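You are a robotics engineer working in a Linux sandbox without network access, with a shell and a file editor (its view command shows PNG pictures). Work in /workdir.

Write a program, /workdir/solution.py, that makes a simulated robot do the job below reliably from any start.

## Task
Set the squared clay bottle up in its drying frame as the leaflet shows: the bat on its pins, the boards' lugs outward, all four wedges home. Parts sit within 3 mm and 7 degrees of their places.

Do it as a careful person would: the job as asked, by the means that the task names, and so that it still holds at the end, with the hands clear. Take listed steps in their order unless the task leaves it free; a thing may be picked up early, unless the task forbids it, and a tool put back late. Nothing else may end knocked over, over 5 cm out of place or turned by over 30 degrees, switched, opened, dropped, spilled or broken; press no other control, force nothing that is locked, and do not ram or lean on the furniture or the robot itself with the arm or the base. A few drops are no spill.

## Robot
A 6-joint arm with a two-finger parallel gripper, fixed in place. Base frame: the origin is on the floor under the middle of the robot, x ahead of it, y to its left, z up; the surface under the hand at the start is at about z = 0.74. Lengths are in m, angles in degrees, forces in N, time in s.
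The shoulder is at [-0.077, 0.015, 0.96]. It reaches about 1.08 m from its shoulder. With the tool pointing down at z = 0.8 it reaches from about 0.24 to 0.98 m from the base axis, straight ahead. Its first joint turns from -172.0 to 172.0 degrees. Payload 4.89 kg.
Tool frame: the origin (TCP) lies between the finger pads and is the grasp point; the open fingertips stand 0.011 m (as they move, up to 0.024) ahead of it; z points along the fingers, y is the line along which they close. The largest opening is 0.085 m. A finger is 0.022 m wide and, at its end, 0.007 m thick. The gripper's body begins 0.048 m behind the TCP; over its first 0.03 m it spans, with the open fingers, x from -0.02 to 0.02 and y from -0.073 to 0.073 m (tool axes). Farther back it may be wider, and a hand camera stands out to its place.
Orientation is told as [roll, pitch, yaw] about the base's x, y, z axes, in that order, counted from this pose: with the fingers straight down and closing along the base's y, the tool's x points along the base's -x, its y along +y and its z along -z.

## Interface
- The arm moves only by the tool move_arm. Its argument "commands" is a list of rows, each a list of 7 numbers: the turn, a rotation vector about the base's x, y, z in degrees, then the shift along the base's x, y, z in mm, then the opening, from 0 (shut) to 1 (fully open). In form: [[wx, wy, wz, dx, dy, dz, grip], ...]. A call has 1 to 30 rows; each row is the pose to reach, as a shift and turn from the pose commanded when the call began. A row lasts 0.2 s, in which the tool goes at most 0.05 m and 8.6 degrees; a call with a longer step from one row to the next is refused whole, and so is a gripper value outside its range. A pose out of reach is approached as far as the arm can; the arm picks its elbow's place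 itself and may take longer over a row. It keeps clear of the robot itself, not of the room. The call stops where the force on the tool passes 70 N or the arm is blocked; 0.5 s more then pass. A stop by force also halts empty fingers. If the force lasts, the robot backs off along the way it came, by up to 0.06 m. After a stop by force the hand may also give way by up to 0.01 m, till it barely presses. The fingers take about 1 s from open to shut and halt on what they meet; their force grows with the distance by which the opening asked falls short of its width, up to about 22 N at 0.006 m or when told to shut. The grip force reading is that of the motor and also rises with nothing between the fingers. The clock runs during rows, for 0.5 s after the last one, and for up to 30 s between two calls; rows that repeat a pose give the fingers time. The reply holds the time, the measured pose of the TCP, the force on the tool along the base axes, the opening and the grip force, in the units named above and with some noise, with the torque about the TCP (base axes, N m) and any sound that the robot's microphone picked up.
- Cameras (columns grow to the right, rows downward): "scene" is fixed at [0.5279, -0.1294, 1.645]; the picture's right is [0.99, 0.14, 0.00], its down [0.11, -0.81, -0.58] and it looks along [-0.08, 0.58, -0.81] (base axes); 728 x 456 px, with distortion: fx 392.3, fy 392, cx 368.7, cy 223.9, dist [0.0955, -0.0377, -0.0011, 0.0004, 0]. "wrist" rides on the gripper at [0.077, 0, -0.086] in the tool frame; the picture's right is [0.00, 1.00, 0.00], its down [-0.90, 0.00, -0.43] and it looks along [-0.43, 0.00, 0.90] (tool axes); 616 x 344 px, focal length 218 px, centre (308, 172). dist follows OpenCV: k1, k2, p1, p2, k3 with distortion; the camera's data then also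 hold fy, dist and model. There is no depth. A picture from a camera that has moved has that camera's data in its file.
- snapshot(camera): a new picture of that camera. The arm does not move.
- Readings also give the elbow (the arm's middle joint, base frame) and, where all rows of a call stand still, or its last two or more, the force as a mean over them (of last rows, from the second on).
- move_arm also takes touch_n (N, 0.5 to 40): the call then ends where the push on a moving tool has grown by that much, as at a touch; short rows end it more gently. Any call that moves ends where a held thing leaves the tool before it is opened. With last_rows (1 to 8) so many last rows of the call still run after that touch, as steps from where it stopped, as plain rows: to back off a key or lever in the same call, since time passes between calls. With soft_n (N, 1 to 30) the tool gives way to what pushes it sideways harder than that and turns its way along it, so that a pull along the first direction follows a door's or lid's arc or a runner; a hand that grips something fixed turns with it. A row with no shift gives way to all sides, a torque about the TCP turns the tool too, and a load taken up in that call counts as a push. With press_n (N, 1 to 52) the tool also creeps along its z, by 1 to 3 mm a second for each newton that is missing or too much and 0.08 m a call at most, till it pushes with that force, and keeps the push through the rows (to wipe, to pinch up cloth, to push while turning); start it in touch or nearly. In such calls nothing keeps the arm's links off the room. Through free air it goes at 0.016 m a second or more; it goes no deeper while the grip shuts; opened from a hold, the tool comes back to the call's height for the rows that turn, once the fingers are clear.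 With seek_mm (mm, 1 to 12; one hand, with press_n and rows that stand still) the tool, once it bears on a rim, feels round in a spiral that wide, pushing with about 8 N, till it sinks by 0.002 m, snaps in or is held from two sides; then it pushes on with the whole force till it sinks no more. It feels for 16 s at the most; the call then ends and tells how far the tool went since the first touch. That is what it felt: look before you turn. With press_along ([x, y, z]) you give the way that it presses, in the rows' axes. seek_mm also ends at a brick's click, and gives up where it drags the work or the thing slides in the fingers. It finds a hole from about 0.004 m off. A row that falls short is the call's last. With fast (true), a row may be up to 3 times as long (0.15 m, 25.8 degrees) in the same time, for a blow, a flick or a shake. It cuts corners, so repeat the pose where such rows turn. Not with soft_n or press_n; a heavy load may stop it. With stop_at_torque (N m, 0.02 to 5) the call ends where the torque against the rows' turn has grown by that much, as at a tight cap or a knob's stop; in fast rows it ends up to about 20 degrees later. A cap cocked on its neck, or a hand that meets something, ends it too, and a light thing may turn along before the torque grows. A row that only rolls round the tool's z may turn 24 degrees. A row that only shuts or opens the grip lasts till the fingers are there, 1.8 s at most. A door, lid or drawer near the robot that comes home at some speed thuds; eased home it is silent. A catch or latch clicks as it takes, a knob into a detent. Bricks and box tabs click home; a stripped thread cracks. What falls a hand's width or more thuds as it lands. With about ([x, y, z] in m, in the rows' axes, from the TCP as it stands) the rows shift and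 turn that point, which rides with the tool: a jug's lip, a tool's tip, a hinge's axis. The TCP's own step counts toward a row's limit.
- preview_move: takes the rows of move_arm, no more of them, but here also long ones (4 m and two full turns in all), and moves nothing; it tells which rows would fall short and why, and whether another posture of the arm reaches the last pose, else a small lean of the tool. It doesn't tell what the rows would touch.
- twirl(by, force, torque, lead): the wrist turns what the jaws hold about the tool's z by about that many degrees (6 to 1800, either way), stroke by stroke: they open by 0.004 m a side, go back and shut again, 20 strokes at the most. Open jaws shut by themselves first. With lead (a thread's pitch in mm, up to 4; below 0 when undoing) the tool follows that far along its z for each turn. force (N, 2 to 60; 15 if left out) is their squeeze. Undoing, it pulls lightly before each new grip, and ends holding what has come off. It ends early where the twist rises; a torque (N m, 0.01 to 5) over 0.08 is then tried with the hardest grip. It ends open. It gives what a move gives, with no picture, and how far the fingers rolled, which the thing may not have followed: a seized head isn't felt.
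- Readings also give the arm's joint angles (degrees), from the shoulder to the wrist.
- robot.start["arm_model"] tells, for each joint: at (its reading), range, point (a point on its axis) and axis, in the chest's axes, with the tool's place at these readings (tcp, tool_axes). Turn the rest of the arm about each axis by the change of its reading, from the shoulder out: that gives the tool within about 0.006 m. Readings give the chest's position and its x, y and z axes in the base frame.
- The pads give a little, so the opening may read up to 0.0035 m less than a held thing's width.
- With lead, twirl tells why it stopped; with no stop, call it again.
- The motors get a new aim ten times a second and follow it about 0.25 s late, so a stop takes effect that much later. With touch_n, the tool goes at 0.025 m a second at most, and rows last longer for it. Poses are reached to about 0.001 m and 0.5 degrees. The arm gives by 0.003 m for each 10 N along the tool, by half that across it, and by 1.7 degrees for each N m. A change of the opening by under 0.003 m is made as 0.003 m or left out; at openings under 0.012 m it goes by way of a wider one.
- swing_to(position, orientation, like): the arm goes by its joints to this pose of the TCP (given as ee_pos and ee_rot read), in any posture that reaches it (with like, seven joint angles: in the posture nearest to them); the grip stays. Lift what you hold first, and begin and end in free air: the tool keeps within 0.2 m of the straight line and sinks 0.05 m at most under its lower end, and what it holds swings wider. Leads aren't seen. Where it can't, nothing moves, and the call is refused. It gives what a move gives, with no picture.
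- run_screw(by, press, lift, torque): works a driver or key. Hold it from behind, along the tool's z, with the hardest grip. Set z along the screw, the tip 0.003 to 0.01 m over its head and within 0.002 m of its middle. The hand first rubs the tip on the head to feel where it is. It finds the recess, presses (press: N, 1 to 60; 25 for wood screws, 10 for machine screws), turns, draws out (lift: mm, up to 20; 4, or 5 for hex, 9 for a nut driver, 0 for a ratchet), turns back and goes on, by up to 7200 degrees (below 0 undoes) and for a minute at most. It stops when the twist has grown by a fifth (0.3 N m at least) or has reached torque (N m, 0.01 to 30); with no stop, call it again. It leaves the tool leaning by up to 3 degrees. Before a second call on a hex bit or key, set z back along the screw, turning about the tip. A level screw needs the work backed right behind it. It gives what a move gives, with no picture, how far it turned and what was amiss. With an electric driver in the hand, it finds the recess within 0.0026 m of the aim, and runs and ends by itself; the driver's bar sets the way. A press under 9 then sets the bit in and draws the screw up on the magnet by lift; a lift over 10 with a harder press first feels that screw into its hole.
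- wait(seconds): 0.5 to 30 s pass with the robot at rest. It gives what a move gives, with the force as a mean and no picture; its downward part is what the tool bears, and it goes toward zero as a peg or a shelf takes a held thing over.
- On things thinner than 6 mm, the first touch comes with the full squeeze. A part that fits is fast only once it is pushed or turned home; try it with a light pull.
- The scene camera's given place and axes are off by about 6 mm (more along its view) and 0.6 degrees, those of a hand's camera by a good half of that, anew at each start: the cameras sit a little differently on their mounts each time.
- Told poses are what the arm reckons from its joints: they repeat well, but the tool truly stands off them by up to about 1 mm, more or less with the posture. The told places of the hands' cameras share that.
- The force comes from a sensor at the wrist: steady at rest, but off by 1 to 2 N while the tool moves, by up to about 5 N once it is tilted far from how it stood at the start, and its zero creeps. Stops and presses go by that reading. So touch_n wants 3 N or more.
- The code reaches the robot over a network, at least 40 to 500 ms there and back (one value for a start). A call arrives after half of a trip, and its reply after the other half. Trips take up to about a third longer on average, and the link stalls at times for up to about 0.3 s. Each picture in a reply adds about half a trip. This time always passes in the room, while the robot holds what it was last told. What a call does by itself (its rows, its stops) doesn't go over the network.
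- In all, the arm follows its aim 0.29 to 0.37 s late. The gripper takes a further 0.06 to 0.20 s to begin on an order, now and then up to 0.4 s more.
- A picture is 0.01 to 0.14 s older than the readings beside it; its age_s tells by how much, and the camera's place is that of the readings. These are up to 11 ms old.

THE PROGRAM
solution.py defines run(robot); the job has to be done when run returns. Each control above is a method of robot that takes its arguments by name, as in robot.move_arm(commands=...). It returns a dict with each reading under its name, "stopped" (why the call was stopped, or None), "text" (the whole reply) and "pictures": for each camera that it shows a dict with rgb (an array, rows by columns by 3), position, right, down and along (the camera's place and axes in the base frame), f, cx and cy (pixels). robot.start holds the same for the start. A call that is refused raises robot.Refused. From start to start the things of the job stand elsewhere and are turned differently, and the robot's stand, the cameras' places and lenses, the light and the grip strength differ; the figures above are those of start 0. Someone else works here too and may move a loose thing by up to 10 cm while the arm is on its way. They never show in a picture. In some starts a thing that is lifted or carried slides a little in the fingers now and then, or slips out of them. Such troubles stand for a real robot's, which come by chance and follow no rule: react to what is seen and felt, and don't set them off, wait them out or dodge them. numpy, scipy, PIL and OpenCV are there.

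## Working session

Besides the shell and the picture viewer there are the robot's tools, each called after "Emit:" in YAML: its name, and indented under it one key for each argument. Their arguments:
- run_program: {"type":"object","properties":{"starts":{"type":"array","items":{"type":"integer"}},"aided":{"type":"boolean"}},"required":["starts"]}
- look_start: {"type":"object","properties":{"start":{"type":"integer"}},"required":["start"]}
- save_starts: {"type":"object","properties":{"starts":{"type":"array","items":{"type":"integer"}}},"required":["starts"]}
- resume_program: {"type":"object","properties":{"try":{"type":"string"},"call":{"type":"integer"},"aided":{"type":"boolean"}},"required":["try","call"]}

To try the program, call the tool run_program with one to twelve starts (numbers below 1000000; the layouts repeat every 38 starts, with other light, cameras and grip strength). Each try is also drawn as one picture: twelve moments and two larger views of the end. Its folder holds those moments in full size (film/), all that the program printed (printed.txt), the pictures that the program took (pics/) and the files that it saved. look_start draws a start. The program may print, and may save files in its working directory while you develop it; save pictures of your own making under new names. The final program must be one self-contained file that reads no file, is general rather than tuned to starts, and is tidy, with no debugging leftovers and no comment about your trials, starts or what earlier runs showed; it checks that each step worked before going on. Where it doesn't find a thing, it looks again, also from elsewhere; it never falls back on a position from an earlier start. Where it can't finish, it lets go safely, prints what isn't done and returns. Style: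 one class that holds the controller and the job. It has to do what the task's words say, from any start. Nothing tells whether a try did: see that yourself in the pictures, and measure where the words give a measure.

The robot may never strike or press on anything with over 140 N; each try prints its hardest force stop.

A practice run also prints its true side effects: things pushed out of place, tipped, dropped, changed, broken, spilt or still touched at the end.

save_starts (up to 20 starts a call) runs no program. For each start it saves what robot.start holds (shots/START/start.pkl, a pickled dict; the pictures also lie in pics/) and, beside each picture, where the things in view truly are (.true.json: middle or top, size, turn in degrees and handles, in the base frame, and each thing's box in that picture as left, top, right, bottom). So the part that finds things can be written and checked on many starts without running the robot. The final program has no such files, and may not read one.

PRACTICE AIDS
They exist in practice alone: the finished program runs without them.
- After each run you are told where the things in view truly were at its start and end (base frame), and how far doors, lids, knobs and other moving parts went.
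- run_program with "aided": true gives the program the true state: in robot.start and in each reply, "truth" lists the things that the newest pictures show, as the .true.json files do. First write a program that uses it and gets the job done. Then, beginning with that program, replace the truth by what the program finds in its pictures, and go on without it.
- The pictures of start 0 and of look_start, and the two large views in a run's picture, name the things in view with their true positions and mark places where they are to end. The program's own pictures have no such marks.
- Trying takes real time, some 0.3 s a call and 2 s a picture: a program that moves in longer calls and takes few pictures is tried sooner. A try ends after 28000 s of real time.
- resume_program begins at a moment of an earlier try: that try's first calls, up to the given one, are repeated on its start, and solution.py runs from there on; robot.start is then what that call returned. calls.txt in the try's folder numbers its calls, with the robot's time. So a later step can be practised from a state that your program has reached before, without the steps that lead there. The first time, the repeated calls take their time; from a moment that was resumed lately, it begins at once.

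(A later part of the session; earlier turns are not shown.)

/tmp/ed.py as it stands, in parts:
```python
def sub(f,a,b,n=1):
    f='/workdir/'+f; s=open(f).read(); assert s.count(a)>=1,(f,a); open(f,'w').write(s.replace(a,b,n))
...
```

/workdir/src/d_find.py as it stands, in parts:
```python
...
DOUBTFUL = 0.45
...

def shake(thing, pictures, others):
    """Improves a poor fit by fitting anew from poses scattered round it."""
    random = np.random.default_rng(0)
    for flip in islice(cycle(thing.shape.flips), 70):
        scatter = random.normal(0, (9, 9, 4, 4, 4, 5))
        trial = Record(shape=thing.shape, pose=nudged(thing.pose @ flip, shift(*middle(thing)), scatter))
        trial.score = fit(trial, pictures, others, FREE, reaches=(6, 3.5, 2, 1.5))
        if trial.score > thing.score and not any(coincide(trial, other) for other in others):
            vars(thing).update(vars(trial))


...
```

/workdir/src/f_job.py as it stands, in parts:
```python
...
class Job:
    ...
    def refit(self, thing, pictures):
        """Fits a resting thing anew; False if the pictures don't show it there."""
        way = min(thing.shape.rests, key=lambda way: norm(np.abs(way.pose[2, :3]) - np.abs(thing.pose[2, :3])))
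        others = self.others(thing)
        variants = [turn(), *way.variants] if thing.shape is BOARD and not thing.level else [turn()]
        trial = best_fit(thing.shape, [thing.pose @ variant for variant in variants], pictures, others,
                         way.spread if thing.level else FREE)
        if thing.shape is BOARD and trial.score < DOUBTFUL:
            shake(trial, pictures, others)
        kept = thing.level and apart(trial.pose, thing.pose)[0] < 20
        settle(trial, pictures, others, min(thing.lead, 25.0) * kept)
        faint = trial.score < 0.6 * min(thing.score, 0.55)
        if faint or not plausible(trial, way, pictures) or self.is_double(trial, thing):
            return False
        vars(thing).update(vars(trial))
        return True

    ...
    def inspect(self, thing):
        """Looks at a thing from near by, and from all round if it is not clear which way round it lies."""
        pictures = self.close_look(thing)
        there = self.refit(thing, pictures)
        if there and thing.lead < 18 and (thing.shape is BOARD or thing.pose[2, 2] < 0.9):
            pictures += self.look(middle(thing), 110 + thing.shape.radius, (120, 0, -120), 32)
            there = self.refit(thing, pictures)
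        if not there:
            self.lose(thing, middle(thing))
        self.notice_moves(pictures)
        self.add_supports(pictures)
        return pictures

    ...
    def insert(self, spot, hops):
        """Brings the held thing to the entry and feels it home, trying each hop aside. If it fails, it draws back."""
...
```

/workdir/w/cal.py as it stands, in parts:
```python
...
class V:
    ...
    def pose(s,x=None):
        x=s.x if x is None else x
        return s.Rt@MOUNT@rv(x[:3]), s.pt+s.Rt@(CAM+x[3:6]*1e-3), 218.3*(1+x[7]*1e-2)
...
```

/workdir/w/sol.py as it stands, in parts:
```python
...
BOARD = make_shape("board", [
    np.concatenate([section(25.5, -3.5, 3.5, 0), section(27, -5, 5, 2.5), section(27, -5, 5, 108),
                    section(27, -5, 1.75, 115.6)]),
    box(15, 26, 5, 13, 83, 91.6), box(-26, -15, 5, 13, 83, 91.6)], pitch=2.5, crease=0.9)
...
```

```bash
cd /workdir && cat w/ed.py && python - <<'EOF'
import sys; sys.path.insert(0,'w')
from ed import *
sub('src/f_job.py','''        if thing.shape is BOARD and trial.score < DOUBTFUL:
''','''        if ambiguous(thing) and trial.score < DOUBTFUL:
''')
sub('src/f_job.py','''        if there and thing.lead < 18 and (thing.shape is BOARD or thing.pose[2, 2] < 0.9):
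''','''        if there and thing.lead < 18 and ambiguous(thing):
''')
sub('src/d_find.py','''def shake(thing, pictures, others):
''','''def ambiguous(thing):
    """Boards, and things that don't stand upright, look much the same in several poses."""
    return thing.shape is BOARD or thing.pose[2, 2] < 0.9


def shake(thing, pictures, others):
''')
EOF
grep -n "ambiguous" src/*.py; python build.py log drop trace; cat src/e_plan.py
```

```text
def sub(f,a,b,n=1):
    f='/workdir/'+f; s=open(f).read(); assert s.count(a)>=1,(f,a); open(f,'w').write(s.replace(a,b,n))
def cut(f,a,b,new):
    """replace from the start of a up to (not including) b"""
    f='/workdir/'+f; s=open(f).read(); i=s.index(a); j=s.index(b,i+len(a)) if b else len(s); open(f,'w').write(s[:i]+new+s[j:])
src/d_find.py:247:def ambiguous(thing):
src/f_job.py:282:        if ambiguous(thing) and trial.score < DOUBTFUL:
src/f_job.py:307:        if there and thing.lead < 18 and ambiguous(thing):
2020 lines


# ---------------------------------------------------------------- room to move

FAR, TALLEST, ARM_RADIUS = 40.0, 290.0, 56.0


def gaps(points, things, room=None, reach=FAR):
    """Distances of points from the nearest thing and, given a room, from what stands round the bare table."""
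    flat = points.reshape(-1, 3)
    least = np.full(len(flat), reach)
    low = np.flatnonzero(flat[:, 2] < TABLE + TALLEST + reach)
    spots = flat[low]
    if room is not None:
        height = spots[:, 2] - TABLE
        aside = look_up(room, room.clear, spots) + 10 + 0.25 * height
        least[low] = np.minimum(reach, np.maximum(aside, height - TALLEST))
    squares = np.einsum("ij,ij->i", spots, spots)
    for thing in things:
        shape, centre = thing.shape, middle(thing)
        near = np.flatnonzero(squares - spots @ (2 * centre) < (shape.radius + reach) ** 2 - centre @ centre)
        if len(near):
            local = (spots[near] - thing.pose[:3, 3]) @ thing.pose[:3, :3]
            boxed = (np.abs(local - shape.middle) < shape.high - shape.middle + reach).all(1)
            index = low[near[boxed]]
            least[index] = np.minimum(least[index], depth_in(shape, local[boxed]))
    return least.reshape(points.shape[:-1])


def leeway(tools, opening, things, room, load=None):
    """For each tool pose: the joints' slack, the gap to all around, and the height above the table.
    load holds the points of a carried thing, in the tool's frame."""
    tools = np.asarray(tools)
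    arm = posture(tools)
    found = Record(slack=arm.slack.reshape(tools.shape[:-2]), gap=np.full(tools.shape[:-2], -FAR),
                   height=np.zeros(tools.shape[:-2]))
    reached = found.slack > 0
    if reached.any():
        skin = hand_points(round(opening))
        points = placed(tools[reached], skin if load is None else np.concatenate([skin, load]))
        spine = arm.spine[reached.ravel()]
        arm_gap = np.minimum(gaps(spine, things, room, FAR + ARM_RADIUS), spine[..., 2] - TABLE).min(1) - ARM_RADIUS
        found.gap[reached] = np.minimum(gaps(points, things, room).min(1), arm_gap)
        found.height[reached] = points[..., 2].min(1) - TABLE
    return found


def skin_of(shape, pose):
    return placed(pose, shape.points[:260])


def raised(tool, z):
    """The tool at this height, drawn in or pushed out as far as the arm's reach asks."""
    radii = norm(tool[:2, 3]) + np.array(sorted(range(-290, 200, 10), key=abs))
    poses = [frame(tool[:3, :3], polar(radius, bearing(tool[:2, 3]), z)) for radius in radii]
    return poses[int(np.argmax(posture(poses).slack > min(4, posture(tool).slack[0] - 0.5)))]


def route(start, end, measure, margin, floor=0.0):
    """The lowest way up, round the base and down that keeps the margin; failing that, the widest; or None."""
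    def widths(poses):
        found = measure(poses)
        return np.minimum(found.gap, found.height)

    at_ends = np.minimum(widths([start, end]) - 2, margin)
    best, best_spare = None, 3.0 - margin
    for rise, bow in product((0, 20, 45, 75, 110, 160, 220), (0, -90, 90)):
        top = max(start[2, 3], end[2, 3], floor) + rise
        up, over = raised(start, top), raised(end, top)
        legs = line(start, up, 12), arc(up, over, bow), line(over, end, 12)
        path = [pose for leg in legs for pose in leg]
        needed = np.repeat([at_ends[0], margin, at_ends[1]], [len(leg) for leg in legs])
        found = widths(path)
        spare = np.where(found > np.minimum(needed, 3.0), found - needed, -np.inf).min()
        if spare >= 0:
            return path
        if spare > best_spare:
            best, best_spare = path, spare
    return best


# ---------------------------------------------------------------- grasps and places

HOVER, LIFT, SKIM = 50.0, 45.0, 4.0
PRESS_SPOTS = {"board": [(0, 0, 58), (0, 0, 96), (0, 0, 22), (0, 0, 106), (0, 0, 8), (21, 0, 58), (-21, 0, 58)],
               "wedge": [(0, 6, 6), (0, 6, 16), (10, 6, 9), (-10, 6, 9), (0, 2, -9), (0, 1, -22)]}
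FLOOR = Record(shape=None, pose=shift())


def grasps(tips, along, closing, width, opening, cost=0.0, roll=0.0):
    """A grasp with the camera on either side: the fingers come along one way, till their middle is at tips."""
    along, closing = np.array(along, float), np.array(closing, float)
    tool = frame(np.stack([np.cross(closing, along), closing, along], 1), tips) @ turn(x=roll)
    return [Record(tool=tool @ turn(z=side) @ shift(z=-fingertip(width)), width=width, opening=opening, cost=cost)
            for side in (0, 180)]


def upright_grasps(tips, width, opening, turns):
    """Grasps from straight above that close along x, and their copies turned about the thing's z."""
    return [grasp for spin in (turn(z=angle) for angle in turns)
            for grasp in grasps(spin[:3, :3] @ tips, -UP, spin[:3, 0], width, opening)]


def horn_grasps():
    """The collar by one of its horns, for choice with the camera over the collar."""
    found = [grasp for end in (1, -1) for grasp in upright_grasps((46.6, 67 * end, 2.5), 13.8, 25.0, range(0, 360, 90))]
    for grasp in found:
        grasp.cost = 0.7 * (grasp.tool[:2, 0] @ grasp.tool[:2, 3] > 0)
    return found


def top_grasps():
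    """A standing board by its edges, with the hand to the lugs' side."""
    return [grasp for bite, lean, offset in product((22, 16), (0, 9, 18), (8.0, 4.0)) for grasp in grasps(
        (0, offset, BOARD_HEIGHT - bite), turn(x=-lean)[:3, :3] @ -UP, (1, 0, 0), BOARD_WIDTH, 64.0,
        0.03 * lean + 0.1 * (22 - bite) + 0.05 * offset)]


def side_grasps(shape, centre, size, spots, bites, rolls=(0,)):
    """Grasps of a slab of this width and thickness round the centre's z axis, by its edges, from either face, with the
    hand leaning towards its top or its foot. The best spot along it and the best bite come first."""
    found = []
    for face, lean, spot, bite, roll in product((1, -1), (55, 45, 35, 25, 12, 0, -20, -40), spots, bites, rolls):
        sine, cosine = np.sin(np.radians(lean)), np.cos(np.radians(lean))
        tips = (0, face * (bite - size[1] / 2 - 11 * abs(sine)), spot)
        cost = 0.012 * abs(lean - 42) + 0.012 * abs(spot - spots[0]) + 0.09 * (bites[0] - bite) + 0.25 * abs(roll)
        found += grasps(tips, (0, face * cosine, -sine), (1, 0, 0), size[0], size[0] + 10, cost, roll)
    for grasp in found:
        grasp.tool = centre @ grasp.tool
    body, hand = [Record(shape=shape, pose=shift())], hand_points(round(size[0] + 10))
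    return [grasp for grasp in found if gaps(placed(grasp.tool, hand), body, reach=5.0).min() > 1.5]


# The grasps with which things go to their places, and sets of those with which they can be stood up.
BAT.grasps = upright_grasps((0, 0, -6), 56.9, 60.5, [0])
BOTTLE.grasps = upright_grasps((0, 0, 124), 32.0, 52.0, range(0, 180, 30))
COLLAR.grasps = horn_grasps()
WEDGE.grasps = [grasp for lean in (0, 12, 24) for grasp in grasps(
    (0, 13.0, 4), turn(x=-lean)[:3, :3] @ -UP, (1, 0, 0), 28.0, 39.0, 0.1 * lean)]
BOARD.grasps = top_grasps()
BAT.other_grasps = COLLAR.other_grasps = []
BOARD.other_grasps = [
    side_grasps(BOARD, shift(), (BOARD_WIDTH, 10), (86, 72, 100, 56, 38, 22), (15, 11, 8), (0, 7, -7)),
    side_grasps(BOARD, turn(z=90), (10, BOARD_WIDTH), (66, 52, 104), (30, 22))]
WEDGE.other_grasps = [
    side_grasps(WEDGE, shift(y=6.3), (28, 12.6), (6, 10, 14), (16, 10.8, 9)),
    side_grasps(WEDGE, shift(y=6.3) @ turn(z=90), (12.6, 28), (6, 10, 14), (24, 18))]
BOTTLE.other_grasps = [side_grasps(BOTTLE, shift(), (56, 56), (60, 45), (42, 34))]


def place(anchor, pose, way, cost=0.0):
    """Where a thing is to go, in the anchor's frame, and the shifts from there at which it pauses on its way in.
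    The camera has the best view from the side that the thing comes from."""
    return Record(anchor=anchor, pose=pose, way=[shift(*offset) @ pose for offset in way], cost=cost,
                  side=unit(np.array(way[0]) * [1.0, 1.0, 0.0]))


def tightness(found):
    """The cost of small gaps and of joints near their limits, along the last axis of what leeway() gives."""
    gap, slack = found.gap.min(-1), found.slack.min(-1)
    cost = 12 / np.maximum(gap, 0.1) + 3 / (np.maximum(slack, 0) + 1)
    return np.where((gap > 1.5) & (found.height.min(-1) > 1.2), cost, np.inf)


def placing_costs(tool, opening, places, things, room):
    """The cost of each place, for a hand that holds the thing at this tool pose in its frame."""
    ways = [[spot.way[0], spot.way[-1], spot.way[-1] if spot.anchor is FLOOR else spot.pose] for spot in places]
    ways = [[spot.anchor.pose @ pose @ tool for pose in way] for spot, way in zip(places, ways)]
    ways = [way + [way[-1] @ shift(z=-back) for back in (20, HOVER)] for way in ways]
    costs = [spot.cost + norm(spot.side) - (spot.pose @ tool)[:3, 0] @ spot.side for spot in places]
    return tightness(leeway(ways, opening, things, room)) + costs


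def way_out(thing, others):
    """Shifts that take a thing away: straight up, or first out from under whatever is over it. None if neither."""
    points = placed(thing.pose, thing.shape.points[:600])
    over = [other for other in others if other.shape.name in ("wheel", "board", "bottle")]
    allowed = min(gaps(points, over).min() - 1.0, 1.0)
    for reach in (0, 25, 50, 80):
        slides = [polar(reach, azimuth, 3.0) for azimuth in range(0, 360 if reach else 1, 30)]
        ways = [[slide * share for share in (0.2, 0.5, 1)] + [slide + z * UP for z in range(4, 45, 6)]
                for slide in slides]
        widths = gaps(points + np.array(ways)[:, :, None], over).min((1, 2))
        if widths.max() > allowed:
            slide = slides[widths.argmax()]
            return [slide, slide + LIFT * UP] if reach else [LIFT * UP]
    return None


def choose(thing, options, places, things, room):
    """The cheapest grasp and place that the hand has room for, or None."""
    others = [other for other in things if other is not thing]
    out = way_out(thing, others)
    if out is None or not places:
        return None
    tools = thing.pose @ np.array([grasp.tool for grasp in options])
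    possible = np.flatnonzero((tools[:, 2, 2] < -0.3) & (posture(tools).slack > 0))
    costs = np.array([grasp.cost for grasp in options])
    best = None
    for batch in np.array_split(possible[np.argsort(costs[possible])], len(possible) // 60 + 1):
        if len(batch) == 0 or (best and costs[batch].min() > best.cost):
            break
        ways = [[tool @ shift(z=-back) for back in (0, 10, 25, HOVER)] + [shift(*step) @ tool for step in out]
                for tool in tools[batch]]
        taking = costs[batch] + tightness(leeway(ways, options[0].opening, others, room)) + 3.0 * (len(out) - 1)
        for cost, index in sorted(zip(taking, batch)):
            if cost >= (best.cost if best else np.inf):
                break
            totals = cost + placing_costs(options[index].tool, options[index].opening, places, others, room)
            if totals.min() < (best.cost if best else np.inf):
                best = Record(thing=thing, grasp=options[index], places=places, out=out, cost=totals.min())
    return best


def rack_places(shape, things):
    """The free slots of the rack for things of this shape."""
    places = []
    for rack in things:
        if rack.shape is RACK and shape is BOARD:
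            places += [place(rack, shift(0, y, RACK_FLOOR) @ turn(z=way), [(0, 0, 45), (0, 0, 22.5)])
                       for y in RACK_SLOTS for way in (0, 180)]
        if rack.shape is WEDGE_RACK and shape is WEDGE:
            places += [place(rack, shift(0, y + 3.15, WEDGE_RACK_HEIGHT + 4) @ turn(z=90 - 90 * way) @ shift(y=-2.85),
                             [(0, 0, 58), (0, 1.8 * way, 34)]) for y in WEDGE_SLOTS for way in (1, -1)]
    return [spot for spot in places if gaps(skin_of(shape, spot.anchor.pose @ spot.pose),
                                            [thing for thing in things if thing is not spot.anchor]).min() > 8]


def awkwardness(shape, poses, things, room):
    """How tight it would be to take a thing up from each of these poses, by one of its best grasps."""
    best = [grasp for options in [shape.grasps, *shape.other_grasps]
            for grasp in sorted(options, key=lambda option: option.cost)[:8]]
    tools = np.array(poses)[:, None] @ np.array([grasp.tool for grasp in best])
    costs, downward = np.full(tools.shape[:2], 12.0), tools[..., 2, 2] < -0.5
    if downward.any():
        ways = np.stack([tools[downward], tools[downward] @ shift(z=-HOVER)], 1)
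        found = leeway(ways, best[-1].opening, things, room)
        found.height[:] = FAR
        costs[downward] = np.minimum(tightness(found), 12.0)
    return costs.min(1)


def table_places(shape, things, room, near):
    """Free spots of the table that are easy to reach. A lying thing is turned with its top towards the robot."""
    spots = np.array([polar(radius, bearing(near) + aside, TABLE + 8) for radius in range(450, 800, 45)
                      for aside in range(-60, 61, 4)])
    spare = np.minimum(gaps(spots, things, reach=220.0), look_up(room, room.inside, spots) - 30) - shape.radius
    costs = norm(spots - near, axis=1) / 200 + 120 / np.clip(spare + 20, 1, 140)
    places = []
    for _ in range(4):
        spot, cost = spots[costs.argmin()], costs.min()
        if spare[costs.argmin()] > 5:
            for (rank, bed), heading in product(enumerate(shape.put_downs), (0, 50, -50, 100, -100, 155, -155)):
                pose = turn(z=bearing(spot) + 180 + heading - bearing(bed[:, 2])) @ bed
                pose = shift(*(spot - placed(pose, shape.middle[None])[0])[:2]) @ pose
                places.append(place(FLOOR, pose, [(0, 0, 28), (0, 0, 6)], cost + rank / 2 + abs(heading) / 100 - 1))
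        costs[norm(spots - spot, axis=1) < 110] = np.inf
    for spot, cost in zip(places, awkwardness(shape, [spot.pose for spot in places], things, room) if places else []):
        spot.cost += cost
    return places


def poking_tools(spots, things, room):
    """Tool poses that bring the shut fingertips to these spots with room to spare; the upright ones first."""
    tips = np.array([[-11.0, 0, fingertip(0)], [11.0, 0, fingertip(0)]])
    turned = np.array([turn(z=heading) @ turn(y=-lean) @ DOWN @ turn(z=side) for lean, heading, side in product(
        (0, 15, 30, 42, 52, 62, 72), range(0, 360, 20), (0, 180))])
    ends = placed(turned, tips)
    lower = np.where(np.abs(turned[:, 2, :1]) < 0.01, ends.mean(1), ends[np.arange(len(ends)), ends[..., 2].argmin(1)])
    tools = np.tile(turned, (len(spots), 1, 1))
    tools[:, :3, 3] = (spots[:, None] - lower).reshape(-1, 3)
    entries = [shift(z=rise) @ tools @ shift(z=-back) for rise, back in ((0, 0), (SKIM, 0), (SKIM, 20), (SKIM, HOVER))]
    return tools[tightness(leeway(np.stack(entries, 1), 0, things, room)) < np.inf][:40]


def drags(thing, ways, others, room):
    """Each way with the tools for it, and whether these press on the thing's top. Wedges are better pushed."""
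    spots = placed(thing.pose, np.array(PRESS_SPOTS.get(thing.shape.name, [thing.shape.middle]), float))
    for way in ways[:24] if thing.shape is WEDGE else []:
        behind = np.array([*spots[0, :2], lowest(thing) + 3]) - np.outer((30, 52), unit(way))
        yield way, poking_tools(behind, others + [thing], room), False
    columns = spots[:, None] + np.arange(60, -15, -0.25)[:, None] * UP
    tools = poking_tools(columns[np.arange(len(spots)), (gaps(columns, [thing]) < 0).argmax(1)], others, room)
    for way in ways:
        yield way, tools, True


def drag_plan(thing, things, room):
    """How shut fingers can push or draw a thing to where there is more room; None if they can't."""
    others = [other for other in things if other is not thing]
    points = placed(thing.pose, thing.shape.points[:600])
    allowed = min(gaps(points, others).min() - 1.0, 4.0)
    if thing.pose[2, 2] > 0.7 or allowed < -8:
        return None

    ways = np.array([0 * UP] + [polar(reach, azimuth, 0.0) for reach in (40, 80, 120, 170, 230)
                                for azimuth in range(0, 360, 20)])
    ends = points + ways[:, None]
    spare = np.minimum(gaps(ends, others, reach=120.0), look_up(room, room.inside, ends) - 20).min(1)
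    overreach = np.maximum(0.0, norm((middle(thing) + ways - SHOULDER)[:, :2], axis=1) - 880)
    awkward = awkwardness(thing.shape, [shift(*way) @ thing.pose for way in ways], others, room)
    merits = spare - overreach - 0.1 * norm(ways, axis=1) - 4 * awkward
    ways = [ways[index] for index in np.argsort(-merits) if merits[index] > merits[0] + 5
            and gaps(points + np.linspace(0.05, 1, 20)[:, None, None] * ways[index], others).min() > allowed]
    for way, tools, press in drags(thing, ways, others, room):
        steps = [shift(*share * way) @ tools for share in (0, 0.15, 0.3, 0.5, 0.75, 1)]
        steps.append(shift(z=SKIM) @ steps[-1] @ shift(z=-HOVER))
        costs = tightness(leeway(np.stack(steps, 1), 0, others, room)) + np.arange(len(tools)) * 0.02
        if costs.min(initial=np.inf) < np.inf:
            return Record(thing=thing, tool=tools[costs.argmin()], way=way, press=press)
    return None
```

Emit:
run_program:
  starts: [2007,2008,2009,2010,2011,2012]
  aided: true

```text
start 2007: the program ran to its end; ended at 963 s after 450 calls; force stops 0; side effects: none; picture: runs/030_start2007/film.png
truly, at the start (base frame, m): slotted bat middle [0.262, 0.662, 0.783], turned -28.0 degrees; squared clay bottle middle [0.536, 0.392, 0.815], turned 41.0 degrees; wooden collar middle [0.748, 0.566, 0.748], turned -121.0 degrees; drying board middle [0.797, 0.207, 0.746], turned -51.0 degrees; drying board middle [0.543, 0.129, 0.746], turned 64.0 degrees; drying board middle [0.347, 0.338, 0.746], turned 49.0 degrees; drying board middle [0.554, 0.289, 0.746], turned -45.0 degrees; red wedge middle [0.116, 0.771, 0.777], turned -38.0 degrees; red wedge middle [0.146, 0.808, 0.777], turned -38.0 degrees; red wedge middle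 [0.175, 0.846, 0.777], turned -38.0 degrees; red wedge middle [0.204, 0.884, 0.777], turned -38.0 degrees; wedge rack middle [0.164, 0.832, 0.762], turned -38.0 degrees
truly, at the end (base frame, m): slotted bat middle [0.446, 0.516, 0.798], turned -45.0 degrees; squared clay bottle middle [0.445, 0.516, 0.887], turned 134.0 degrees; wooden collar middle [0.433, 0.503, 0.906], turned -63.0 degrees; drying board middle [0.472, 0.49, 0.852], turned 45.0 degrees; drying board middle [0.471, 0.543, 0.852], turned 135.0 degrees; drying board middle [0.419, 0.543, 0.852], turned -136.0 degrees; drying board middle [0.419, 0.489, 0.852], turned -46.0 degrees; red wedge middle [0.116, 0.771, 0.777], turned -38.0 degrees; red wedge middle [0.146, 0.808, 0.777], turned -38.0 degrees; red wedge middle [0.175, 0.846, 0.777], turned -38.0 degrees; bat rest middle [0.262, 0.662, 0.755], turned -53.0 degrees
Trying again: the bat slipped out of the fingers.
Trying again: (test) let the board fall.
Trying again: the collar has been moved.
Trying again: a collar is not where it was.
Trying again: (test) let the collar fall.
Trying again: there is no room to take the collar.
Trying again: there is no room to take the collar.
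Trying again: there is no room to take the collar.
Trying again: there is no room to take the collar.
Trying again: there is no room to take the collar.
Giving up: there is no room to take the collar. Not done: collar, wedge 1, wedge 2, wedge 3, wedge 4.

start 2008: the program ran to its end; ended at 1852 s after 847 calls; force stops 0; side effects: none; picture: runs/030_start2008/film.png
truly, at the start (base frame, m): slotted bat middle [0.399, 0.607, 0.783], turned -38.0 degrees; squared clay bottle middle [0.537, 0.201, 0.815], turned 31.0 degrees; wooden collar middle [0.636, 0.332, 0.748], turned 161.0 degrees; drying board middle [0.754, 0.411, 0.752], turned 129.0 degrees; drying board middle [0.901, 0.291, 0.746], turned -26.0 degrees; drying board middle [0.766, 0.013, 0.746], turned -81.0 degrees; drying board middle [0.832, 0.107, 0.746], turned 124.0 degrees; red wedge middle [0.129, 0.655, 0.777], turned -44.0 degrees; red wedge middle [0.195, 0.724, 0.777], turned -44.0 degrees; red wedge middle [0.228, 0.759, 0.777], turned -44.0 degrees
truly, at the end (base frame, m): slotted bat middle [0.481, 0.411, 0.798], turned -45.0 degrees; squared clay bottle middle [0.48, 0.411, 0.887], turned 134.0 degrees; wooden collar middle [0.481, 0.411, 0.894], turned 135.0 degrees; drying board middle [0.454, 0.437, 0.852], turned -136.0 degrees; drying board middle [0.508, 0.437, 0.852], turned 135.0 degrees; drying board middle [0.454, 0.384, 0.852], turned -46.0 degrees; drying board middle [0.508, 0.384, 0.852], turned 46.0 degrees; red wedge middle [0.513, 0.379, 0.895], turned 45.0 degrees; red wedge middle [0.449, 0.443, 0.895], turned -136.0 degrees; red wedge middle [0.514, 0.443, 0.895], turned 135.0 degrees; red wedge middle [0.449, 0.378, 0.895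], turned -45.0 degrees; bat rest middle [0.399, 0.607, 0.755], turned -63.0 degrees
Trying again: (test) let the board fall.
Trying again: (test) let the board fall.
Trying again: (test) let the board fall.
Trying again: (test) let the board fall.
Trying again: (test) let the board fall.
Trying again: (test) let the wedge fall.
The drying frame is set up.

start 2009: the program ran to its end; ended at 2517 s after 1058 calls; force stops 0; side effects: none; picture: runs/030_start2009/film.png
truly, at the start (base frame, m): slotted bat middle [0.296, 0.752, 0.783], turned -18.0 degrees; squared clay bottle middle [0.351, 0.286, 0.815], turned -104.0 degrees; wooden collar middle [0.566, 0.548, 0.748], turned -133.0 degrees; drying board middle [0.73, 0.479, 0.746], turned -102.0 degrees; drying board middle [0.613, 0.119, 0.746], turned 121.0 degrees; drying board middle [0.464, 0.226, 0.746], turned 7.0 degrees; drying board middle [0.61, 0.405, 0.746], turned -34.0 degrees; red wedge middle [0.037, 0.796, 0.777], turned -55.0 degrees; red wedge middle [0.077, 0.823, 0.777], turned -55.0 degrees; red wedge middle [0.116, 0.85, 0.777], turned -55.0 degrees; red wedge middle [0.155, 0.877, 0.777], turned -55.0 degrees
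truly, at the end (base frame, m): slotted bat middle [0.375, 0.517, 0.798], turned -45.0 degrees; squared clay bottle middle [0.375, 0.518, 0.887], turned 45.0 degrees; wooden collar middle [0.373, 0.518, 0.894], turned 135.0 degrees; drying board middle [0.348, 0.544, 0.852], turned -135.0 degrees; drying board middle [0.349, 0.489, 0.852], turned -45.0 degrees; drying board middle [0.401, 0.544, 0.852], turned 135.0 degrees; drying board middle [0.401, 0.49, 0.852], turned 45.0 degrees; red wedge middle [0.406, 0.485, 0.895], turned 45.0 degrees; red wedge middle [0.277, 0.693, 0.746], turned 52.0 degrees; red wedge middle [0.341, 0.486, 0.895], turned -45.0 degrees; red wedge middle [0.405, 0.55, 0.895], turned 135.0 degrees; bat rest middle [0.307, 0.77, 0.755], turned -40.0 degrees; wedge rack middle [0.102, 0.84, 0.762], turned -55.0 degrees; leaflet middle [0.557, 0.868, 0.873], turned -41.0 degrees
Trying again: the board slipped out of the fingers.
Trying again: (test) let the board fall.
Trying again: (test) let the collar fall.
Trying again: (test) let the wedge fall.
Trying again: the wedge slipped out of the fingers.
Trying again: (test) let the wedge fall.
Trying again: (test) let the wedge fall.
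Trying again: a wedge is not where it was.
Trying again: the wedge slipped out of the fingers.
Trying again: (test) let the wedge fall.
Trying again: the wedge slipped out of the fingers.
Trying again: there is no room to take the wedge.
Trying again: there is no room to take the wedge.
Trying again: there is no room to take the wedge.
Trying again: there is no room to take the wedge.
Trying again: there is no room to take the wedge.
Trying again: there is no room to take the wedge.
Trying again: there is no room to take the wedge.
Trying again: there is no room to take the wedge.
Giving up: there is no room to take the wedge. Not done: wedge 4.

start 2010: the program ran to its end; ended at 1665 s after 778 calls; force stops 0; side effects: none; picture: runs/030_start2010/film.png
truly, at the start (base frame, m): slotted bat middle [0.271, 0.71, 0.783], turned 1.0 degrees; squared clay bottle middle [0.508, 0.358, 0.815], turned 29.0 degrees; wooden collar middle [0.603, 0.49, 0.748], turned -40.0 degrees; drying board middle [0.757, 0.25, 0.746], turned -48.0 degrees; drying board middle [0.616, 0.167, 0.746], turned -80.0 degrees; drying board middle [0.29, 0.373, 0.746], turned 31.0 degrees; drying board middle [0.5, 0.157, 0.746], turned 13.0 degrees; red wedge middle [0.046, 0.793, 0.777], turned -57.0 degrees; red wedge middle [0.086, 0.819, 0.777], turned -57.0 degrees; red wedge middle [0.126, 0.846, 0.777], turned -57.0 degrees; red wedge middle [0.166, 0.872, 0.777], turned -57.0 degrees; board rack middle [0.654, 0.294, 0.753], turned -45.0 degrees
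truly, at the end (base frame, m): slotted bat middle [0.375, 0.517, 0.798], turned -45.0 degrees; squared clay bottle middle [0.375, 0.517, 0.887], turned 135.0 degrees; wooden collar middle [0.377, 0.516, 0.894], turned -135.0 degrees; drying board middle [0.349, 0.49, 0.852], turned -45.0 degrees; drying board middle [0.402, 0.49, 0.852], turned 45.0 degrees; drying board middle [0.402, 0.543, 0.852], turned 135.0 degrees; drying board middle [0.349, 0.543, 0.852], turned -135.0 degrees; red wedge middle [0.409, 0.548, 0.895], turned 135.0 degrees; red wedge middle [0.344, 0.549, 0.895], turned -135.0 degrees; red wedge middle [0.41, 0.484, 0.895], turned 46.0 degrees; red wedge middle [0.345, 0.484, 0.895], turned -45.0 degrees; bat rest middle [0.271, 0.71, 0.755], turned -24.0 degrees
Trying again: the board slipped out of the fingers.
Trying again: (test) let the board fall.
Trying again: (test) let the board fall.
Trying again: a collar is not where it was.
Trying again: (test) let the wedge fall.
The drying frame is set up.

start 2011: the program ran to its end; ended at 999 s after 417 calls; force stops 0; side effects: none; picture: runs/030_start2011/film.png
truly, at the start (base frame, m): slotted bat middle [0.287, 0.648, 0.783], turned 0.0 degrees; squared clay bottle middle [0.388, 0.32, 0.815], turned 127.0 degrees; wooden collar middle [0.603, 0.503, 0.748], turned -131.0 degrees; drying board middle [0.375, 0.178, 0.746], turned -31.0 degrees; drying board middle [0.553, 0.297, 0.746], turned -37.0 degrees; drying board middle [0.769, 0.062, 0.749], turned -169.0 degrees; drying board middle [0.769, 0.392, 0.746], turned 50.0 degrees; red wedge middle [0.12, 0.752, 0.777], turned -33.0 degrees; red wedge middle [0.146, 0.792, 0.777], turned -33.0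 degrees; red wedge middle [0.172, 0.832, 0.777], turned -33.0 degrees; red wedge middle [0.199, 0.871, 0.777], turned -33.0 degrees
truly, at the end (base frame, m): slotted bat middle [0.41, 0.482, 0.798], turned -45.0 degrees; squared clay bottle middle [0.411, 0.481, 0.887], turned -135.0 degrees; wooden collar middle [0.603, 0.503, 0.748], turned -131.0 degrees; drying board middle [0.472, 0.448, 0.852], turned 19.0 degrees; drying board middle [0.437, 0.508, 0.852], turned 135.0 degrees; drying board middle [0.384, 0.509, 0.852], turned -136.0 degrees; drying board middle [0.383, 0.455, 0.852], turned -45.0 degrees; red wedge middle [0.12, 0.752, 0.777], turned -33.0 degrees; red wedge middle [0.146, 0.792, 0.777], turned -33.0 degrees; red wedge middle [0.172, 0.832, 0.777], turned -33.0 degrees; red wedge middle [0.199, 0.871, 0.777], turned -33.0 degrees; leaflet middle [0.557, 0.9, 0.873], turned -39.0 degrees; wedge rack middle [0.163, 0.817, 0.762], turned -33.0 degrees; bat rest middle [0.287, 0.648, 0.755], turned -25.0 degrees
Trying again: (test) let the board fall.
Giving up: I can't find every board. Not done: board 4, collar, wedge 1, wedge 2, wedge 3, wedge 4.

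start 2012: the program ran to its end; ended at 3426 s after 1255 calls; force stops 0; side effects: none; picture: runs/030_start2012/film.png
truly, at the start (base frame, m): slotted bat middle [0.348, 0.559, 0.783], turned -27.0 degrees; squared clay bottle middle [0.66, 0.299, 0.815], turned 81.0 degrees; wooden collar middle [0.751, 0.432, 0.748], turned 32.0 degrees; drying board middle [0.942, 0.177, 0.746], turned 12.0 degrees; drying board middle [0.633, 0.127, 0.746], turned 152.0 degrees; drying board middle [0.957, 0.408, 0.746], turned 98.0 degrees; drying board middle [0.441, 0.277, 0.746], turned 78.0 degrees; red wedge middle [0.215, 0.698, 0.777], turned -36.0 degrees; red wedge middle [0.243, 0.736, 0.777], turned -36.0 degrees; red wedge middle [0.271, 0.775, 0.777], turned -36.0 degrees; red wedge middle [0.3, 0.814, 0.777], turned -36.0 degrees; wedge rack middle [0.261, 0.761, 0.762], turned -36.0 degrees
truly, at the end (base frame, m): slotted bat middle [0.516, 0.446, 0.798], turned -45.0 degrees; squared clay bottle middle [0.518, 0.446, 0.887], turned 136.0 degrees; wooden collar middle [0.752, 0.432, 0.748], turned 32.0 degrees; drying board middle [0.544, 0.474, 0.852], turned 135.0 degrees; drying board middle [0.49, 0.473, 0.852], turned -135.0 degrees; drying board middle [0.49, 0.419, 0.852], turned -45.0 degrees; drying board middle [0.611, 0.528, 0.768], turned -158.0 degrees; red wedge middle [0.215, 0.698, 0.777], turned -36.0 degrees; red wedge middle [0.243, 0.736, 0.777], turned -36.0 degrees; red wedge middle [0.271, 0.775, 0.777], turned -36.0 degrees; red wedge middle [0.3, 0.814, 0.777], turned -36.0 degrees; bat rest middle [0.348, 0.559, 0.755], turned -52.0 degrees; leaflet middle [0.633, 0.865, 0.873], turned -35.0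 degrees
Trying again: (test) let the board fall.
Trying again: (test) let the board fall.
Trying again: (test) let the board fall.
Giving up: too much has gone wrong. Not done: board 4, collar, wedge 1, wedge 2, wedge 3, wedge 4.
```

```bash
cd /workdir && cat w/tr.sh && for s in 2007 2009 2011 2012; do echo "=== $s"; tail -n 45 runs/030_start$s/trace.txt | cut -c1-200; done
```

```text
for d in /workdir/runs/$1_start*; do echo "== ${d##*start}"; tail -n +2 $d/trace.txt | grep -E '!!|end;|found' | grep -vE 'frame is set|!! search|weight 1\.[0-8]|SLID|dragged|make room|slipped|\(test\)' | sed -E 's/ chg \([^)]*\)//; s/ grasp \(.*\) out/ out/; s/ t[0-9]+\]/]/; s/\| missing \[\]//; s/ \([-0-9. ]+\|[-0-9. ]+\)$//' | cut -c1-130; done
=== 2007
[379 t793] refit True collar[748, 566, 748] 0.63 Linf t0 moved (0.1 -0.0 -0.1 | -0.0 0.0 -0.1)
[379 t793] take collar cost 1.7 to bat grasp (-46.6 67.0 26.5 | 127.3 -127.3 -0.0) out 1
[382 t800]   there 0.04 n421 of 0.63 !! MOVED
[382 t800] !! say Trying again: the collar has been moved.
[382 t800] ===== collar
[388 t815] refit False collar[748, 566, 748] 0.63 Linf t0 moved (0.0 -0.0 0.0 | 0.0 0.0 -0.0)
[388 t815] !! lose collar[748, 566, 748] 0.63 Linf t0
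[388 t815] !! say Trying again: a collar is not where it was.
[388 t815] !! search [748. 566. 770.]
[395 t829] found collar[816, 518, 748] 0.60 Linf t0 | missing []
[395 t829] ===== collar
[401 t844] refit True collar[816, 518, 748] 0.61 Linf t0 moved (-0.2 0.0 0.0 | -0.0 -0.0 -0.0)
[401 t844] take collar cost 1.7 to bat grasp (-67.0 -46.6 26.5 | 180.0 -0.0 0.0) out 1
[405 t856]   there 0.62 n419 of 0.61 
[407 t861]   there 0.65 n344 of 0.61 
[414 t876] !! lose collar[439, 510, 989] 0.61 Linf t0
[414 t876] !! say Trying again: (test) let the collar fall.
[414 t876] !! search [439. 510. 770.]
[420 t886] found collar[432, 502, 907] 0.63 Linf t25~ | missing []
[425 t903] refit True collar[432, 502, 907] 0.60 Linf t24~ moved (-0.3 -0.3 0.2 | -0.0 0.5 -0.1)
[425 t903] ===== collar
[429 t912] refit True collar[432, 502, 907] 0.61 Linf t24~ moved (0.0 0.1 0.0 | 0.0 -0.0 -0.0)
[429 t912] !! make room collar[432, 502, 907] 0.61 Linf t24~
[429 t912] !! say Trying again: there is no room to take the collar.
[429 t912] ===== collar
[433 t922] refit True collar[432, 502, 907] 0.61 Linf t24~ moved (-0.1 -0.1 -0.1 | -0.0 0.0 -0.0)
[433 t922] !! make room collar[432, 502, 907] 0.61 Linf t24~
[433 t922] !! say Trying again: there is no room to take the collar.
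[433 t922] ===== collar
[437 t932] refit True collar[432, 502, 907] 0.62 Linf t24~ moved (0.2 0.3 0.1 | 0.1 -0.0 -0.0)
[437 t932] !! make room collar[432, 502, 907] 0.62 Linf t24~
[437 t932] !! say Trying again: there is no room to take the collar.
[437 t932] ===== collar
[441 t942] refit True collar[432, 502, 907] 0.62 Linf t24~ moved (-0.2 -0.3 -0.0 | -0.1 0.0 0.0)
[441 t942] !! make room collar[432, 502, 907] 0.62 Linf t24~
[441 t942] !! say Trying again: there is no room to take the collar.
[441 t942] ===== collar
[445 t951] refit True collar[432, 502, 906] 0.62 Linf t24~ moved (-0.0 0.0 -0.2 | 0.0 -0.1 -0.0)
[445 t951] !! make room collar[432, 502, 906] 0.62 Linf t24~
[445 t951] !! say Trying again: there is no room to take the collar.
[445 t951] ===== collar
[449 t961] refit True collar[433, 502, 906] 0.63 Linf t24~ moved (0.2 -0.0 -0.1 | -0.1 -0.0 -0.0)
[449 t961] !! make room collar[433, 502, 906] 0.63 Linf t24~
[449 t961] !! say Giving up: there is no room to take the collar. Not done: collar, wedge 1, wedge 2, wedge 3, wedge 4.
[450 t962] end; real 725 s, cpu 70 s, pictures 148, MB 305
=== 2009
[989 t2340] !! make room wedge[276, 691, 753] 0.60 L58 t92~
[989 t2340] !! drag wedge[276, 691, 753] 0.60 L58 t92~ [-160.  -58.    0.] (255.6 693.9 780.4 | 56.7 -155.7 7.5)
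[992 t2354]   there 0.64 n81 of 0.60 
[994 t2361]   feel () left 7.0 !!
[997 t2371] !! lose wedge[276, 691, 753] 0.60 L58 t92~
[997 t2371] !! dragged [106. 644. 836.] [-1.5 -1.  -0.4]
[997 t2371] !! search [164. 650. 770.]
[1003 t2384] found wedge[277, 693, 746] 0.48 L32 t90 | missing []
[1003 t2384] ===== wedge 4
[1009 t2402] refit True wedge[277, 693, 746] 0.55 L75 t90 moved (0.1 -0.1 -0.3 | 0.0 0.2 -0.0)
[1009 t2402] !! make room wedge[277, 693, 746] 0.55 L75 t90
[1009 t2402] !! say Trying again: there is no room to take the wedge.
[1009 t2402] ===== wedge 4
[1015 t2416] refit True wedge[277, 693, 746] 0.56 L77 t90 moved (-0.1 0.0 0.0 | -0.0 -0.2 -0.0)
[1015 t2416] !! make room wedge[277, 693, 746] 0.56 L77 t90
[1015 t2416] !! say Trying again: there is no room to take the wedge.
[1015 t2416] ===== wedge 4
[1021 t2430] refit True wedge[277, 693, 746] 0.51 L68 t90 moved (0.1 -0.0 0.2 | 0.0 0.2 -0.0)
[1021 t2430] !! make room wedge[277, 693, 746] 0.51 L68 t90
[1021 t2430] !! say Trying again: there is no room to take the wedge.
[1021 t2430] ===== wedge 4
[1027 t2444] refit True wedge[277, 693, 746] 0.54 L73 t90 moved (-0.2 0.0 -0.3 | -0.0 -0.2 0.0)
[1027 t2444] !! make room wedge[277, 693, 746] 0.54 L73 t90
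[1027 t2444] !! say Trying again: there is no room to take the wedge.
[1027 t2444] ===== wedge 4
[1033 t2457] refit True wedge[277, 693, 746] 0.54 L68 t90 moved (0.0 0.0 0.1 | 0.0 0.1 0.0)
[1033 t2457] !! make room wedge[277, 693, 746] 0.54 L68 t90
[1033 t2457] !! say Trying again: there is no room to take the wedge.
[1033 t2457] ===== wedge 4
[1039 t2471] refit True wedge[277, 693, 746] 0.53 L68 t90 moved (0.1 -0.0 -0.1 | 0.0 -0.1 -0.0)
[1039 t2471] !! make room wedge[277, 693, 746] 0.53 L68 t90
[1039 t2471] !! say Trying again: there is no room to take the wedge.
[1039 t2471] ===== wedge 4
[1045 t2485] refit True wedge[277, 693, 746] 0.54 L75 t90 moved (0.2 0.0 -0.0 | -0.0 0.5 0.0)
[1045 t2485] !! make room wedge[277, 693, 746] 0.54 L75 t90
[1045 t2485] !! say Trying again: there is no room to take the wedge.
[1045 t2485] ===== wedge 4
[1051 t2499] refit True wedge[277, 693, 746] 0.55 L71 t90 moved (-0.1 0.0 -0.1 | -0.0 -0.1 -0.0)
[1051 t2499] !! make room wedge[277, 693, 746] 0.55 L71 t90
[1051 t2499] !! say Trying again: there is no room to take the wedge.
[1051 t2499] ===== wedge 4
[1057 t2512] refit True wedge[277, 693, 746] 0.54 L70 t90 moved (0.0 -0.0 0.1 | 0.0 -0.2 0.0)
[1057 t2512] !! make room wedge[277, 693, 746] 0.54 L70 t90
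[1057 t2512] !! say Giving up: there is no room to take the wedge. Not done: wedge 4.
[1058 t2516] end; real 1822 s, cpu 216 s, pictures 324, MB 488
=== 2011
[237 t493]   hold same 0.61 slid 0.72 (0.0 -0.0 0.4 | -0.1 -0.1 -0.3) chg (0.5 0.5 1.2 | 0.1 -0.4 0.1) w54.0 slid
[239 t496]   kept 0.87 of 114 
[241 t502]   feel () left 5.8 
[241 t502]   insert board rack 1 True short 1.8 
[243 t505] ===== board 3
[249 t518] refit True board[674, 243, 806] 0.57 L70 t0 moved (-0.1 0.6 0.0 | 0.0 0.0 0.0)
[249 t518] take board cost 3.8 to bat grasp (0.0 8.0 113.9 | 127.3 127.3 0.0) out 1
[253 t528]   there 0.43 n174 of 0.57 
[255 t533]   there 0.52 n175 of 0.57 
[259 t540]   weight 0.71 
[268 t558]   hold same 0.23 slid 0.59 (0.1 -1.0 1.7 | -0.1 0.1 0.3) chg (0.4 -1.5 1.8 | -0.3 -0.1 -0.1) w54.0 !! SLID
[270 t561]   kept 0.88 of 134 
[272 t567]   feel () left 6.3 
[273 t570]   feel (14.0, 1.2) left 7.2 !!
[273 t570]   insert bat 1 True short 2.2 
[279 t580] confirm bat 0.2d/0.9 s0.64  
[279 t580] confirm board 3 0.1d/0.3 s0.50  
[279 t580] ===== board 4
[285 t596] refit True board[375, 179, 747] 0.59 L149 t84 moved (-0.0 -0.1 -0.3 | -0.0 -0.1 0.0)
[285 t596] take board cost 7.9 to board rack grasp (0.0 -12.7 46.4 | -87.3 -87.3 -55.6) out 1
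[288 t602]   there 0.83 n184 of 0.59 
[290 t607]   there 0.71 n139 of 0.59 
[294 t614]   weight 0.95 
[302 t629]   hold same 0.62 slid 0.71 (0.1 -0.5 0.4 | 0.1 -0.0 -0.1) chg (0.2 -0.7 0.2 | 0.1 -0.1 -0.0) w54.0 slid
[304 t632]   kept 0.90 of 110 
[306 t639]   insert board rack 1 True short -0.5 
[308 t642] ===== board 4
[314 t655] refit True board[674, 245, 806] 0.57 L71 t0 moved (-1.3 1.5 0.0 | 0.0 0.0 -0.3)
[314 t655] take board cost 3.9 to bat grasp (0.0 14.1 112.9 | 117.6 117.6 -18.6) out 1
[318 t666]   there 0.47 n178 of 0.57 
[320 t672]   there 0.60 n178 of 0.57 
[324 t679]   weight 0.69 
[327 t690] !! lose board[474, 425, 893] 0.57 L71 t10
[327 t690] !! say Trying again: (test) let the board fall.
[327 t690] !! search [474. 425. 770.]
[334 t706] found board[395, 551, 803] 0.34 L4 t66~ | missing []
[340 t742] refit False board[395, 551, 803] 0.34 L4 t66~ moved (0.0 -0.0 0.0 | 0.0 0.0 -0.0)
[349 t764] found board[632, 746, 757] 0.33 L13 t89~ | missing []
[354 t806] refit False board[632, 746, 757] 0.33 L13 t89~ moved (-0.0 0.0 0.0 | -0.0 0.0 0.0)
[380 t860] found board[391, 940, 762] 0.47 L8 t88~ | missing []
[385 t900] refit False board[391, 940, 762] 0.47 L8 t88~ moved (0.0 -0.0 0.0 | 0.0 -0.0 0.0)
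[411 t956] found board[390, 938, 768] 0.42 L6 t87~ | missing []
[416 t996] refit False board[390, 938, 768] 0.42 L6 t87~ moved (0.0 0.0 0.0 | 0.0 0.0 -0.0)
[416 t996] !! say Giving up: I can't find every board. Not done: board 4, collar, wedge 1, wedge 2, wedge 3, wedge 4.
[417 t999] end; real 924 s, cpu 270 s, pictures 138, MB 309
=== 2012
[1146 t3110] !! drag board[612, 526, 770] 0.57 L25 t90~ [40. 69.  0.] (608.3 524.6 804.6 | -155.9 -90.0 -0.0)
[1150 t3124]   there 0.50 n235 of 0.57 
[1151 t3129]   feel () left 8.6 !!
[1152 t3130] !! lose board[612, 526, 770] 0.57 L25 t90~
[1152 t3130] !! dragged [609. 524. 867.] [ 0.3 -0.4  0.5]
[1152 t3130] !! search [640. 575. 770.]
[1159 t3144] found board[611, 528, 768] 0.53 L62 t90~ | missing []
[1165 t3173] refit True board[611, 527, 768] 0.54 L13 t90~ moved (0.4 -0.2 0.6 | -0.1 -0.1 0.1)
[1165 t3173] ===== board 4
[1171 t3186] refit True board[612, 525, 770] 0.50 L3 t90~ moved (-2.3 0.5 118.0 | -0.7 179.5 -0.0)
[1179 t3204] refit True board[611, 527, 768] 0.57 L114 t90~ moved (-1.3 -0.2 118.3 | 0.3 -179.7 0.2)
[1179 t3204] !! make room board[611, 527, 768] 0.57 L114 t90~
[1179 t3204] !! drag board[611, 527, 768] 0.57 L114 t90~ [40. 69.  0.] (608.1 525.9 802.7 | -155.9 -90.0 -0.0)
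[1182 t3212]   there 0.61 n237 of 0.57 
[1183 t3216]   feel () left 10.5 !!
[1184 t3218] !! lose board[611, 527, 768] 0.57 L114 t90~
[1184 t3218] !! dragged [608. 526. 867.] [ 0.5 -0.2  0.4]
[1184 t3218] !! search [639. 576. 770.]
[1191 t3231] found board[611, 528, 768] 0.53 L64 t91~ | missing []
[1197 t3260] refit True board[611, 527, 768] 0.55 L33 t90~ moved (-0.5 0.2 0.3 | -0.1 -0.2 0.0)
[1197 t3260] ===== board 4
[1203 t3273] refit True board[611, 527, 768] 0.56 L9 t90~ moved (0.2 -0.1 0.1 | -0.0 -0.2 0.1)
[1211 t3291] refit True board[611, 528, 768] 0.59 L121 t90~ moved (0.3 0.2 -0.2 | 0.1 -0.1 0.2)
[1211 t3291] !! make room board[611, 528, 768] 0.59 L121 t90~
[1211 t3291] !! drag board[611, 528, 768] 0.59 L121 t90~ [40. 69.  0.] (608.2 525.9 802.7 | -155.9 -90.0 -0.0)
[1214 t3299]   there 0.61 n233 of 0.59 
[1215 t3304]   feel () left 10.5 !!
[1216 t3305] !! lose board[611, 528, 768] 0.59 L121 t90~
[1216 t3305] !! dragged [609. 526. 867.] [0.  0.1 0.2]
[1216 t3305] !! search [639. 576. 770.]
[1223 t3319] found board[611, 528, 768] 0.53 L59 t91~ | missing []
[1229 t3348] refit True board[612, 526, 770] 0.54 L4 t90~ moved (-1.0 0.2 1.3 | -0.4 -1.2 0.2)
[1229 t3348] ===== board 4
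[1235 t3361] refit True board[612, 527, 769] 0.58 L33 t90~ moved (1.4 -0.3 -0.6 | 0.1 0.0 0.1)
[1235 t3361] !! make room board[612, 527, 769] 0.58 L33 t90~
[1235 t3361] !! drag board[612, 527, 769] 0.58 L33 t90~ [40. 69.  0.] (608.2 525.4 803.4 | -155.9 -90.0 -0.0)
[1239 t3375]   there 0.60 n234 of 0.58 
[1240 t3379]   feel () left 9.6 !!
[1241 t3381] !! lose board[612, 527, 769] 0.58 L33 t90~
[1241 t3381] !! dragged [609. 525. 866.] [ 0.3 -0.4  0.1]
[1241 t3381] !! search [640. 575. 770.]
[1248 t3394] found board[611, 528, 768] 0.52 L56 t91~ | missing []
[1254 t3423] refit True board[611, 527, 768] 0.59 L34 t90~ moved (0.2 -0.1 0.4 | -0.1 -0.3 0.4)
[1254 t3423] !! say Giving up: too much has gone wrong. Not done: board 4, collar, wedge 1, wedge 2, wedge 3, wedge 4.
[1255 t3426] end; real 2925 s, cpu 757 s, pictures 398, MB 605
```

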